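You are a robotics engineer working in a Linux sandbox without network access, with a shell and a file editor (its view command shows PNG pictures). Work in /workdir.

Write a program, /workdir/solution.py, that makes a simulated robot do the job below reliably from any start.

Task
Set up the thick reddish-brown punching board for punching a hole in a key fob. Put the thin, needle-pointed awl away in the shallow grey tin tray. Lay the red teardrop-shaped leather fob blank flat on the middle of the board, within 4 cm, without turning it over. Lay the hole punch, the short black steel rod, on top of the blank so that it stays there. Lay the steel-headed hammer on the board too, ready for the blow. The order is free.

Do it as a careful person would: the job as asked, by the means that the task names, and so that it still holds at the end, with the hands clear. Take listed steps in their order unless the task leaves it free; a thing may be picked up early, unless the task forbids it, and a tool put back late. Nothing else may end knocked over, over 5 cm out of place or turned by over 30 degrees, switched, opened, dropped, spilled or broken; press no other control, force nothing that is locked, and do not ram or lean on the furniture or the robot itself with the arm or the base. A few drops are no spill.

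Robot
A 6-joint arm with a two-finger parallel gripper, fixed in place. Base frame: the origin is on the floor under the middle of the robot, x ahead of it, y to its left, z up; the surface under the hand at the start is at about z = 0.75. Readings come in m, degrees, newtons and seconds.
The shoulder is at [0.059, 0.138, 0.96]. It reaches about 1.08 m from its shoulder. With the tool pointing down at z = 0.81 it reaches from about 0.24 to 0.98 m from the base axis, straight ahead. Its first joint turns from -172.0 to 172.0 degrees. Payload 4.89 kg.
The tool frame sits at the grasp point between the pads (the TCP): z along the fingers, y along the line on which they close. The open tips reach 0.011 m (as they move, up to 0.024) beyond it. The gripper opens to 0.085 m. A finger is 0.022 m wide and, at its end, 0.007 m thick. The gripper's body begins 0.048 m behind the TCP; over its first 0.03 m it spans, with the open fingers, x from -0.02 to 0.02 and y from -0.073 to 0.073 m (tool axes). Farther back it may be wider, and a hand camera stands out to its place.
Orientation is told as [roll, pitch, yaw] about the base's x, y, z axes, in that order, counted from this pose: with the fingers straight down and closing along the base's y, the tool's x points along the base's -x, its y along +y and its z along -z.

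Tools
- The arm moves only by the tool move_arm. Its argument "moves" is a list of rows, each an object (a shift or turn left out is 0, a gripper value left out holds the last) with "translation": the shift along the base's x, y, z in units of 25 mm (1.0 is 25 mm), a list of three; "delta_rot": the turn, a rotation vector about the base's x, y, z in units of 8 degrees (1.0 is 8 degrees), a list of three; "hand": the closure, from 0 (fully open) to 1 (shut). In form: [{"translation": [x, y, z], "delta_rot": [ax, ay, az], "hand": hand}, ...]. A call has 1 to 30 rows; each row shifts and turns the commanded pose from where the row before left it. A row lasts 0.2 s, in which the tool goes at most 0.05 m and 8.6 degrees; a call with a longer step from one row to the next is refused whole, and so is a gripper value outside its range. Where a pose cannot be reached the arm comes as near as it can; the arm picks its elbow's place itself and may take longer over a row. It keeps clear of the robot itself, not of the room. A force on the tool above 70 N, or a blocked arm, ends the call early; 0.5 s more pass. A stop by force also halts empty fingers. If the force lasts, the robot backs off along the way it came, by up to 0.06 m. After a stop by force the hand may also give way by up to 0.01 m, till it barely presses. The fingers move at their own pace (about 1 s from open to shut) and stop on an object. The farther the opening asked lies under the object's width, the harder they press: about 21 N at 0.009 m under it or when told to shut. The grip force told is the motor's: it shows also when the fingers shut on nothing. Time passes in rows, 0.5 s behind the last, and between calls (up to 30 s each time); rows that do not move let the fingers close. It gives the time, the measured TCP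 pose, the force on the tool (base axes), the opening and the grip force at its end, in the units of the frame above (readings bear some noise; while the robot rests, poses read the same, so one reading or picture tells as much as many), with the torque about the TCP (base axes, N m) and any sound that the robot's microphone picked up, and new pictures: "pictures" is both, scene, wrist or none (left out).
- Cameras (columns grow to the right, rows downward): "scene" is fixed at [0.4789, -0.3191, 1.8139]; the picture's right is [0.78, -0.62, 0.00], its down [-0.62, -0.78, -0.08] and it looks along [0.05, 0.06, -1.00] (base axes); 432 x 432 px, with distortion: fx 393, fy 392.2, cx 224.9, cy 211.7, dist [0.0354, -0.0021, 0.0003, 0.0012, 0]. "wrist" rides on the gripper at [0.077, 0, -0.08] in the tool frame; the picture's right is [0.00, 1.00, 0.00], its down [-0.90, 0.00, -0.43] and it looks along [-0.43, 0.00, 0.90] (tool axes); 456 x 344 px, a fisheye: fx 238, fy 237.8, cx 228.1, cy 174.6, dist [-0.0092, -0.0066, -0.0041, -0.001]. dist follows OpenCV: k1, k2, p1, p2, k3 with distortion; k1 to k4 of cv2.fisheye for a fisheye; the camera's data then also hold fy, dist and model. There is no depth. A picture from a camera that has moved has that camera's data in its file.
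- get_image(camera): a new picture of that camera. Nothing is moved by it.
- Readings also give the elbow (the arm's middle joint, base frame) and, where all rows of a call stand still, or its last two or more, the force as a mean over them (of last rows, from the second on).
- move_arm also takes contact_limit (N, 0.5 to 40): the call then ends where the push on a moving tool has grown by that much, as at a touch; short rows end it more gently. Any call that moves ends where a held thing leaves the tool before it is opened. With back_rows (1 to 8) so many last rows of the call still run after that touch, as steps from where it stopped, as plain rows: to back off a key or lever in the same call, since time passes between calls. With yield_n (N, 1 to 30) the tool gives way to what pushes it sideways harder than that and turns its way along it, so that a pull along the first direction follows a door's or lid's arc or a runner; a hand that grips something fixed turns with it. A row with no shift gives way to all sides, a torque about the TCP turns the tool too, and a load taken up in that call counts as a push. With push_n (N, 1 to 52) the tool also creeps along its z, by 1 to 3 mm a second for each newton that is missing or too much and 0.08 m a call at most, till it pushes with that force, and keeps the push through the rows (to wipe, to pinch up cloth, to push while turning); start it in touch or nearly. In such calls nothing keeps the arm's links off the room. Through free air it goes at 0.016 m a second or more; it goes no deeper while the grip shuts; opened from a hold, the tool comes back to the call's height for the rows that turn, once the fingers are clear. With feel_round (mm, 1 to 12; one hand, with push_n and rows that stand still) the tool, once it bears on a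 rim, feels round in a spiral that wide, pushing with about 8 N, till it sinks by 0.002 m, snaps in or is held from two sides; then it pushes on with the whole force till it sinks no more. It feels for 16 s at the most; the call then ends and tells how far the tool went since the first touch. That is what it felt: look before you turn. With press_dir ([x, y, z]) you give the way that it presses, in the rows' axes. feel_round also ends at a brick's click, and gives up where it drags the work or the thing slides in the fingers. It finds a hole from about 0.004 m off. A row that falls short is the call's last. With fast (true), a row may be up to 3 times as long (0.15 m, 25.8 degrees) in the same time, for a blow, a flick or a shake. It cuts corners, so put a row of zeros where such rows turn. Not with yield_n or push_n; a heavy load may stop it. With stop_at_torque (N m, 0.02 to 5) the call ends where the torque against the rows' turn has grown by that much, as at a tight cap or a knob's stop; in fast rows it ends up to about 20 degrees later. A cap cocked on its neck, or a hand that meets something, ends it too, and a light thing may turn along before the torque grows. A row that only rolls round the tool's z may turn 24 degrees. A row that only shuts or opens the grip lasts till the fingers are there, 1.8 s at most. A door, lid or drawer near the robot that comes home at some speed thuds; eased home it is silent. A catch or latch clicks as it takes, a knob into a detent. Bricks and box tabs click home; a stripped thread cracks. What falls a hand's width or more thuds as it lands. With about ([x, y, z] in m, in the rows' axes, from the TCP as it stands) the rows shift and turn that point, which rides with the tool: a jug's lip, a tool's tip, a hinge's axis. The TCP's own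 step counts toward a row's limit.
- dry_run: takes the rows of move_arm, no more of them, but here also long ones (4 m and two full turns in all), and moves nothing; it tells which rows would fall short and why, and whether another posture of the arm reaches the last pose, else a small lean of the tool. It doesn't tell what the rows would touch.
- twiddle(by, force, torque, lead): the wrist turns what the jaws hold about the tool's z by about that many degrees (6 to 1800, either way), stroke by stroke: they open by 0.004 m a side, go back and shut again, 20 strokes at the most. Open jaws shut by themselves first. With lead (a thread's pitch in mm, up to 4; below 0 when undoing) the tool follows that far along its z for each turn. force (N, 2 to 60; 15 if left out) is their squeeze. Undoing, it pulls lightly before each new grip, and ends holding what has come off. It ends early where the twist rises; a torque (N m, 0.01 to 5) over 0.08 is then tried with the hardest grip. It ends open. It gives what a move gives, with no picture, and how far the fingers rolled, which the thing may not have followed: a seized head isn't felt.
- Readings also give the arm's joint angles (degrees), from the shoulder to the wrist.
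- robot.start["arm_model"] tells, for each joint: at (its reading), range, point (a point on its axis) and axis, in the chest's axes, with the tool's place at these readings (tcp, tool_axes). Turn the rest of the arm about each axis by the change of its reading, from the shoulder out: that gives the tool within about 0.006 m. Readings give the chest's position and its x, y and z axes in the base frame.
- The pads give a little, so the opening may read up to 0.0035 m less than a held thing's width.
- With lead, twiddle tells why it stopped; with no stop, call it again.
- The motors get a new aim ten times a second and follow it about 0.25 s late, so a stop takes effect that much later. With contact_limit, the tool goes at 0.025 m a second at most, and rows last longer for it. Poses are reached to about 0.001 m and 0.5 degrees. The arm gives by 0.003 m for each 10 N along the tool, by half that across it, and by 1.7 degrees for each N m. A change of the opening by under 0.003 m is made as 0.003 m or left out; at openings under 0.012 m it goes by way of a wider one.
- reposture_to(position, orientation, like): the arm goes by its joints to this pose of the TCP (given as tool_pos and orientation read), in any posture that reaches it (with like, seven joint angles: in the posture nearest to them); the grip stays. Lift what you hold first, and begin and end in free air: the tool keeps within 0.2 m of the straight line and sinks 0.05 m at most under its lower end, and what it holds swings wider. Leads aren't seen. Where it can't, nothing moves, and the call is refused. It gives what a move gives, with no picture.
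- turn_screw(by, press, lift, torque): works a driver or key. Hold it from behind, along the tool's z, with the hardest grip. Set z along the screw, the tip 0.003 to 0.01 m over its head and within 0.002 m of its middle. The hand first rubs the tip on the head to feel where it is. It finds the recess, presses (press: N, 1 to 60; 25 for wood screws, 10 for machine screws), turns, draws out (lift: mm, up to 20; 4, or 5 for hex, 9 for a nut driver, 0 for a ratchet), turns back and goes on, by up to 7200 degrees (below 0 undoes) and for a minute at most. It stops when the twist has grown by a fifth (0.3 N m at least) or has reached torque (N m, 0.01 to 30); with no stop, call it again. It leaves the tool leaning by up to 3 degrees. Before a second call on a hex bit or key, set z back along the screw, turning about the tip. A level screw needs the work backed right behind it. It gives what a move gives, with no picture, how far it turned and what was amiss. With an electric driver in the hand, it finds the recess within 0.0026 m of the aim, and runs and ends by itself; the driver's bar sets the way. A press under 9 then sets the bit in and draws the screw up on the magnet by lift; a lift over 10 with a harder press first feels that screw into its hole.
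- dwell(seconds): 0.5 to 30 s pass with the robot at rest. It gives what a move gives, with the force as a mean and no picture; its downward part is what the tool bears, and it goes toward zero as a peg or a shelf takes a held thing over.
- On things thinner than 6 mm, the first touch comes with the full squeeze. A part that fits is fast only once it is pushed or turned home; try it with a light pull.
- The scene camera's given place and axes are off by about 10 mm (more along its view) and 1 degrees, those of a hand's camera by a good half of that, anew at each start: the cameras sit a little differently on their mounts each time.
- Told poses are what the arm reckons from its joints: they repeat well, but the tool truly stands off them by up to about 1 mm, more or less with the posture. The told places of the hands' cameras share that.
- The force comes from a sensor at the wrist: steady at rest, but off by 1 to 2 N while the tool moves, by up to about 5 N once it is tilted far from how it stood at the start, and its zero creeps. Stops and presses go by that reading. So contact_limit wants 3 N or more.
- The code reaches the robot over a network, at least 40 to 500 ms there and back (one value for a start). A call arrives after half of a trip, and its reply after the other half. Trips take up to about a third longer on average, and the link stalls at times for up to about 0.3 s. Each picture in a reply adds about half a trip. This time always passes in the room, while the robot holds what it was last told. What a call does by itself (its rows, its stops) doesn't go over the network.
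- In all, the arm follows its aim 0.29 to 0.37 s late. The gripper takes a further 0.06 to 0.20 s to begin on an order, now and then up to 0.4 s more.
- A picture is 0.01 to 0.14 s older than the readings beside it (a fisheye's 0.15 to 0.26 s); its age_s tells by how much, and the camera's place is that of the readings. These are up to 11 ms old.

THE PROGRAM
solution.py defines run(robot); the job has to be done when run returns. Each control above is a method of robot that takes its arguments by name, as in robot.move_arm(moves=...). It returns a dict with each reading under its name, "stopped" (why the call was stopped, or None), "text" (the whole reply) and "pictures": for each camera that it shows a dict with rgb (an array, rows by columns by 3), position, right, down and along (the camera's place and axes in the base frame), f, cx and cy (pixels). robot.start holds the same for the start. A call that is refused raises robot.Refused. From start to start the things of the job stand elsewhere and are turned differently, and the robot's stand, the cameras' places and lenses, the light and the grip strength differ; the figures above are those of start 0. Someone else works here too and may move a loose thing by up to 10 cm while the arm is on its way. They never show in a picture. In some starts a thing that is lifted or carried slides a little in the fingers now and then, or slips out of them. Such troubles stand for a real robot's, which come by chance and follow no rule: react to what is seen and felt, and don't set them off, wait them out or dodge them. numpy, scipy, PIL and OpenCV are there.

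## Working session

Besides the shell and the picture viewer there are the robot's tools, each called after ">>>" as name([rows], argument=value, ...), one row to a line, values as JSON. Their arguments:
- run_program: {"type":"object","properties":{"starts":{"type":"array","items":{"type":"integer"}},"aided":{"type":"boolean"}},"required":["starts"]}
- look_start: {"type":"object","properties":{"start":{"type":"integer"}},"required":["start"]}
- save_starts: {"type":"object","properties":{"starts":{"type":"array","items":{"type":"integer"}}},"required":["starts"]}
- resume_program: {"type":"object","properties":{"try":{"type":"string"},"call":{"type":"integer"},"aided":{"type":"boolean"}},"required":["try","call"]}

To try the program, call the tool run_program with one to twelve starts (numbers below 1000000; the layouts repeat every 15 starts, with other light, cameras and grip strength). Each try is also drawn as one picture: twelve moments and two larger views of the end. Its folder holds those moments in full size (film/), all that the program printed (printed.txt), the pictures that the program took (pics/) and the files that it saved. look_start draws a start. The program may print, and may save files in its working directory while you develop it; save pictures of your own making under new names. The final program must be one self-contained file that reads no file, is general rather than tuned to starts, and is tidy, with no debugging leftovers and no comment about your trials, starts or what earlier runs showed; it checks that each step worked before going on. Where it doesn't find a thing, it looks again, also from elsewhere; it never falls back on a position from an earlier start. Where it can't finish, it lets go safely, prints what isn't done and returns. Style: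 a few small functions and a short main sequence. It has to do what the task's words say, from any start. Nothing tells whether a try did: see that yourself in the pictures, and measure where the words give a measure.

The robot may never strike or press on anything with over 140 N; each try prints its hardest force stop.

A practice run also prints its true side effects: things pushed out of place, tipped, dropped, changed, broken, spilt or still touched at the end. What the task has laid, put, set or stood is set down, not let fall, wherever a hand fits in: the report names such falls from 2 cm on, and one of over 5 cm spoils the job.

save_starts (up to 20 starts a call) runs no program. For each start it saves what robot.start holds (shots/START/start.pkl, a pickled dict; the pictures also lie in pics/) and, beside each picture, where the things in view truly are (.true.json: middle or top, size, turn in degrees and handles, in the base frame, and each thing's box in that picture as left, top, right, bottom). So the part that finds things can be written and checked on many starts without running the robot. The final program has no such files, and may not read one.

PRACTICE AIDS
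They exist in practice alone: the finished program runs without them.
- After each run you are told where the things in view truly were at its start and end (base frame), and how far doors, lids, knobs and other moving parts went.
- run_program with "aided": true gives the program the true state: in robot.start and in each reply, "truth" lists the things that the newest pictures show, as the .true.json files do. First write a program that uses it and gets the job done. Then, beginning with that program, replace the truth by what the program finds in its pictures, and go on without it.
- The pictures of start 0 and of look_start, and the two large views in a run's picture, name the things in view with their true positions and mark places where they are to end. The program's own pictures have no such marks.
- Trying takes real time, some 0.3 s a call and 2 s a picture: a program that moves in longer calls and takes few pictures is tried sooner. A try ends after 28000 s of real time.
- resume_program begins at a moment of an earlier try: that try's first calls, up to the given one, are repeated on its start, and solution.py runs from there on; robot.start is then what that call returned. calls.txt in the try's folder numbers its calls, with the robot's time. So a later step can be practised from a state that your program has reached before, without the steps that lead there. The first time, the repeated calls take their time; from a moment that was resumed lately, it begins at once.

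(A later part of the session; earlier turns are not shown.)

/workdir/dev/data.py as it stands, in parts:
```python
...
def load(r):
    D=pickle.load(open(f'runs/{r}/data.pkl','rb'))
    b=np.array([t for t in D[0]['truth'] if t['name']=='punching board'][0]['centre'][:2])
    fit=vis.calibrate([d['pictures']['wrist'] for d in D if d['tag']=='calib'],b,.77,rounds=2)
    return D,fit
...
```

```bash
cd /workdir && python - <<'EOF'
import glob, os, json
from PIL import Image, ImageDraw
runs = sorted(glob.glob('runs/020_start*'), key=lambda r:int(r.split('start')[1]))
W,H=304,229
sheet = Image.new('RGB',(W*5,H*2))
for i,r in enumerate(runs):
    pics = sorted(glob.glob(r+'/pics/*wrist.png'))
    im = Image.open(pics[-2]).crop((76,20,380,249))
    ImageDraw.Draw(im).text((4,4), r.split('start')[1], fill=(255,255,0))
    sheet.paste(im,((i%5)*W,(i//5)*H))
sheet.save('dev/ends.png')
names=[4021,123459,250007,371113,486200]
W,H=190,143
rows=[]
for s in names:
    r=f'runs/020_start{s}'
    low=[(f[:-5],json.load(open(f))['position']) for f in sorted(glob.glob(r+'/pics/*wrist.json'))]
    low=[(f,p) for f,p in low if p[2]<0.97]
    rows.append(low)
    print(s,' '.join("%s(%.2f,%.2f)"%(os.path.basename(f)[:3],p[0],p[1]) for f,p in low))
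    t=[float(l.split()[1]) for l in open(r+'/calls.txt') if l.split()[0].isdigit()]
    d=[b-a for a,b in zip([0]+t,t)]
    print('   ',' '.join('%.1f'%x for i,x in enumerate(d) if 30<=i<len(d)-18))
n=max(map(len,rows))
sheet=Image.new('RGB',(W*n,H*len(rows)))
for j,(s,low) in enumerate(zip(names,rows)):
    for i,(f,p) in enumerate(low):
        im=Image.open(f+'.png').resize((W,H),Image.LANCZOS)
        ImageDraw.Draw(im).text((4,4),f"{s}:{os.path.basename(f)[:3]}",fill=(255,255,0))
        sheet.paste(im,(i*W,j*H))
sheet.save('dev/retries.png')
EOF
```

```text
4021 038(0.85,-0.12) 056(0.77,-0.18) 087(0.44,-0.18) 116(0.42,-0.10) 143(0.39,-0.41)
    2.4 0.9 5.0 0.9 1.4 1.3 1.3 2.0 3.3 1.2 3.5 1.1 2.2 1.2 2.6 0.9 5.0 1.0 1.5 1.3 0.9 1.2 2.1 3.3 4.1 1.3 1.7 1.9 2.0 1.1 1.2 1.1 3.5 1.1 5.2 1.1 3.9 1.2 1.7 0.9 6.8 1.0 1.5 1.3 1.2 3.3 2.1 3.4 2.2 1.4 1.3 1.3 3.6 1.1 1.5 1.1 1.3 1.1 6.4 1.1 1.7 1.1 2.2 0.9 6.5 0.9 1.4 1.3 1.1 2.2 2.1 3.3 1.9 1.4 1.3 1.7 3.6 1.1 1.2 1.2 8.4 2.1 3.6 1.1 1.9 0.9 6.9 0.9 1.5 1.4 1.3 5.4 2.2 1.1 4.0 1.2 1.3 1.7 3.5
123459 040(0.85,-0.17) 065(0.53,-0.22) 082(0.47,-0.18) 103(0.46,-0.24) 124(0.39,-0.46) 150(0.49,-0.01) 177(0.42,-0.15) 202(0.47,-0.64)
    2.8 1.3 5.3 1.3 1.7 1.6 1.2 2.0 2.3 3.3 1.6 1.4 2.2 3.3 1.4 2.1 1.4 3.5 1.4 2.6 1.2 6.8 1.2 1.7 1.6 2.0 2.2 3.0 1.3 2.3 1.4 3.5 1.4 2.6 1.2 7.0 1.2 1.8 1.5 1.4 2.3 1.6 1.4 2.2 4.4 1.3 1.7 1.4 4.3 1.4 2.6 1.2 6.9 1.2 1.8 1.6 1.3 2.5 1.6 1.4 2.2 5.1 1.4 1.5 1.4 2.7 1.4 2.7 1.1 6.9 1.2 2.0 1.5 1.4 6.4 4.3 1.6 2.0 2.2 5.1 1.4 1.5 1.4 4.0 1.4 5.3 1.4 3.5 1.3 2.1 1.2 7.1 1.1 1.8 1.6 1.4 3.1 2.4 3.6 2.6 1.6 1.6 1.6 3.5 1.4 1.9 1.4 1.6 1.4 7.2 1.3 2.0 1.4 2.4 1.2 6.9 1.2 1.8 1.6 1.4 2.3 2.4 3.6 2.3 1.4 1.6 2.1 3.6 1.4 1.6 1.4 8.6 1.4 4.4 1.4 2.2 1.2 7.2 1.1 2.0 1.6 1.6 6.3 2.4 1.6 3.9 1.4 1.6 1.9 3.6
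250007 038(0.88,-0.17) 063(0.48,-0.34) 090(0.61,-0.40) 111(0.60,-0.34) 127(0.60,-0.41) 147(0.61,-0.34) 169(0.89,-0.13) 193(0.47,-0.16) 218(0.50,-0.58)
    2.6 1.0 4.9 1.0 1.4 1.3 1.0 1.8 2.1 3.1 1.3 1.2 2.0 1.7 1.2 1.2 1.2 1.9 1.2 2.3 1.0 6.3 0.9 1.4 1.4 1.1 1.4 4.0 1.2 1.7 2.0 1.8 1.1 1.2 1.2 3.6 1.1 4.8 1.2 2.9 1.2 1.7 1.0 6.8 1.0 1.4 1.3 1.2 1.8 1.6 1.4 1.6 2.5 1.2 2.6 1.2 2.5 1.1 1.6 0.9 6.7 0.9 1.6 1.2 1.7 1.6 2.8 1.1 2.8 1.1 2.4 1.1 1.8 1.0 6.8 1.0 1.4 1.3 1.2 2.0 1.1 1.4 1.6 2.4 1.2 2.3 1.2 2.1 1.1 1.6 1.2 6.9 0.9 1.6 1.4 1.1 2.4 2.2 3.3 1.2 1.3 1.6 3.5 1.2 1.6 1.2 3.2 1.2 1.6 1.2 5.0 1.0 1.4 1.4 0.9 1.4 2.3 1.4 1.4 1.5 3.6 1.2 1.3 1.2 1.3 1.2 6.9 1.2 1.7 1.1 2.1 0.9 6.7 1.0 1.4 1.3 1.2 2.2 2.1 3.4 1.8 1.4 1.4 1.9 3.4 1.2 1.2 1.2 8.1 1.2 4.1 1.1 2.0 0.9 7.0 1.0 1.5 1.4 1.4 5.7 2.2 1.2 3.8 1.1 1.4 1.8 3.3
371113 040(0.85,-0.13) 063(0.76,-0.13) 084(0.76,-0.13) 113(0.37,-0.13) 141(0.42,-0.11) 166(0.42,-0.54)
    3.0 1.2 5.3 1.2 1.8 1.6 1.2 2.2 1.6 1.4 2.2 3.0 1.5 3.3 1.4 2.4 1.4 2.8 1.2 5.2 1.3 1.8 1.6 1.2 1.6 1.4 2.2 3.2 1.4 3.5 1.4 2.3 1.5 2.7 1.3 5.2 1.2 1.8 1.7 1.2 1.2 2.4 3.2 4.2 1.4 2.0 2.2 2.0 1.4 1.6 1.4 3.7 1.4 5.8 1.3 2.2 1.4 1.9 1.2 7.1 1.2 1.6 1.6 1.4 2.8 2.4 3.6 2.6 1.6 1.6 1.8 3.8 1.4 1.9 1.4 1.6 1.4 6.4 1.4 2.0 1.4 2.6 1.3 6.9 1.2 1.6 1.6 1.5 2.4 2.4 3.9 2.0 1.6 1.6 2.2 3.9 1.4 1.7 1.4 8.8 1.4 4.4 1.5 2.2 1.2 7.2 1.2 2.0 1.7 1.5 6.3 2.4 1.4 4.3 1.4 1.6 2.0 3.6
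486200 039(0.84,-0.12) 071(0.51,-0.14) 101(0.42,-0.10) 127(0.40,-0.41) 144(0.47,-0.29) 165(0.83,-0.00)
    2.9 1.1 5.2 1.1 2.0 1.4 1.2 1.7 2.5 3.5 4.2 1.5 1.9 2.1 2.1 1.3 1.4 1.4 4.4 2.2 5.6 1.4 4.4 1.3 1.8 1.1 7.0 1.1 1.5 1.6 1.3 3.3 2.3 3.5 2.6 1.5 1.5 1.7 3.7 1.3 1.8 1.3 1.5 1.3 6.7 1.3 1.9 1.3 2.2 1.2 6.7 1.1 1.5 1.5 1.3 2.3 2.3 3.5 2.3 1.6 1.5 2.1 3.7 1.3 1.5 1.3 7.7 1.3 4.2 1.3 2.0 1.2 7.1 1.1 1.7 1.5 1.7 2.6 1.2 1.1 2.2 3.5 1.3 4.1 1.3 2.2 1.1 6.0 1.1 2.0 1.5 1.3 4.3 2.3 1.3 3.1 1.5 1.5 1.3 1.9 3.5 1.4 4.3 1.3 2.5 1.1 5.3 1.1 1.7 1.5 1.3 1.3 1.3 4.3 1.5 1.5 1.9 3.5
```

View /workdir/dev/ends.png

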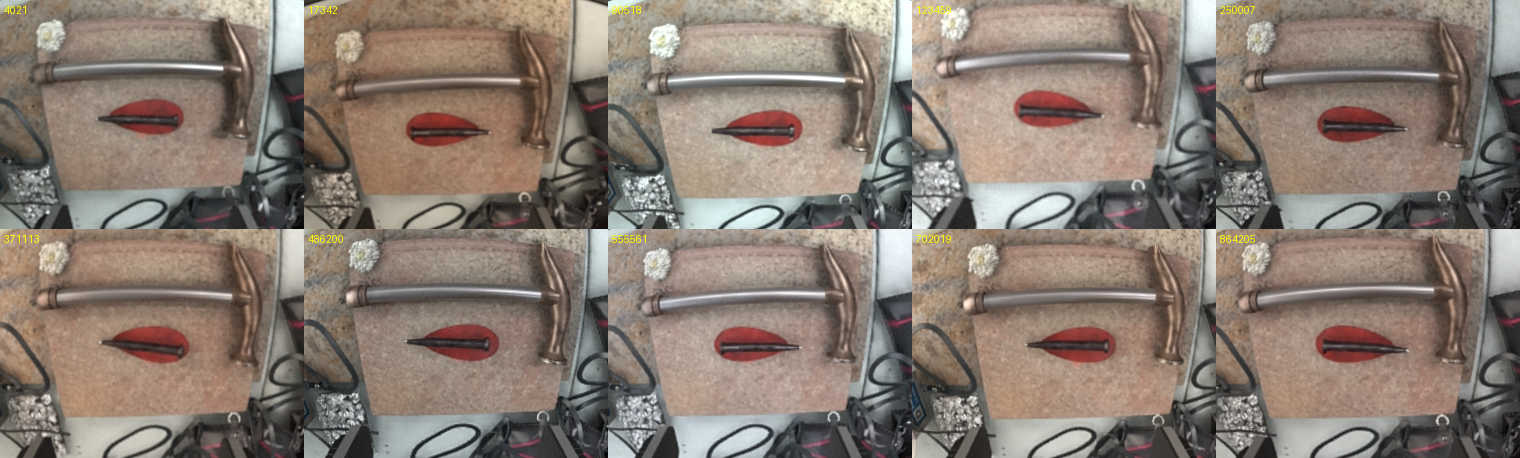

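View /workdir/dev/retries.png

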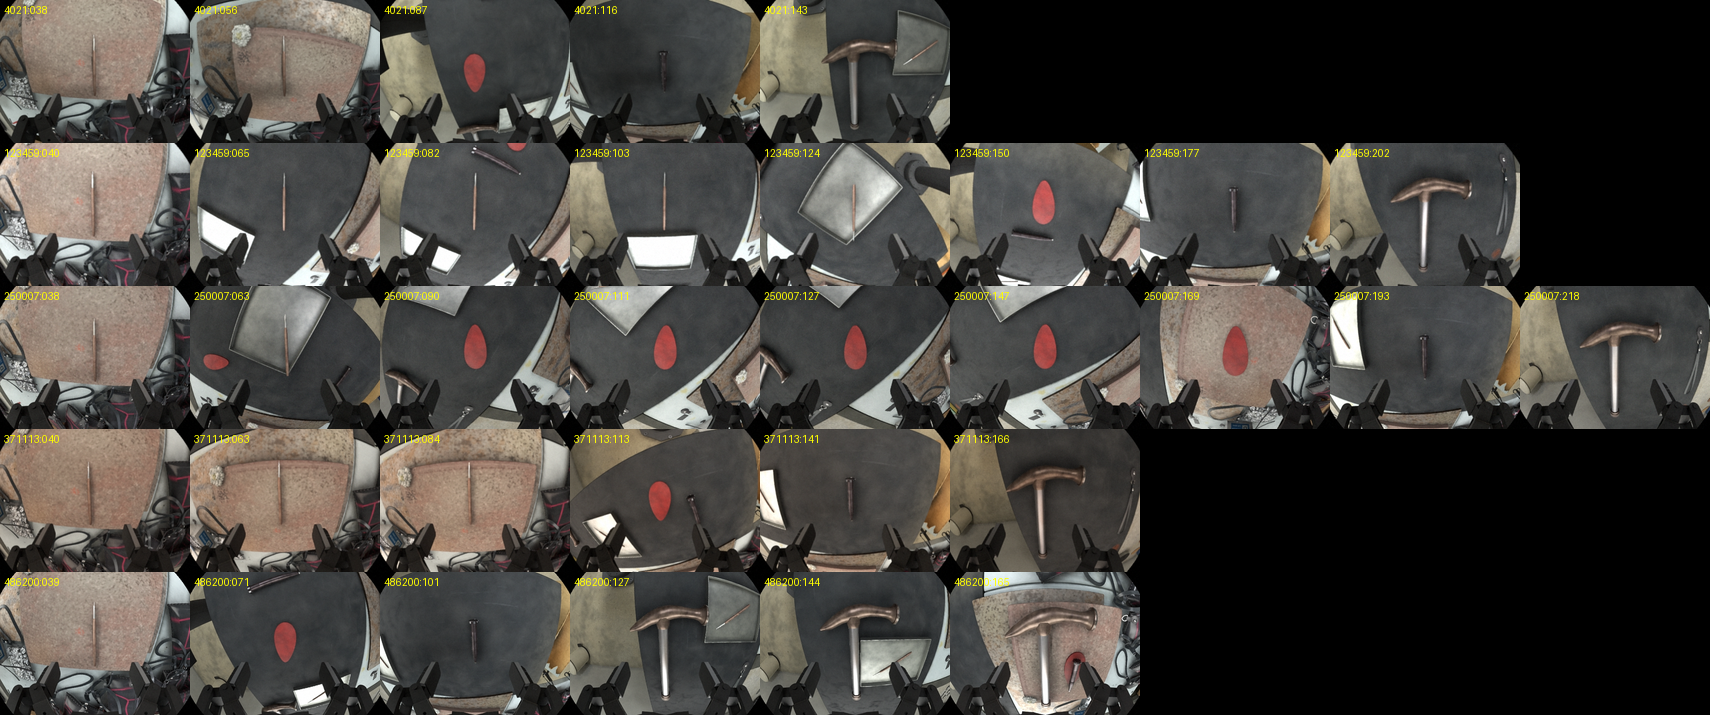

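```bash
cd /workdir && cmp solution.py runs/020_start864205/solution.py && cmp solution.py runs/018_start100/solution.py && echo same && grep -nE "truth|open\(|pickle|imwrite|\.save|print\(" solution.py
```

```text
same
540:    print("Not done: " + "; ".join(undone) if undone else "Done: all four things are in their places.")
```

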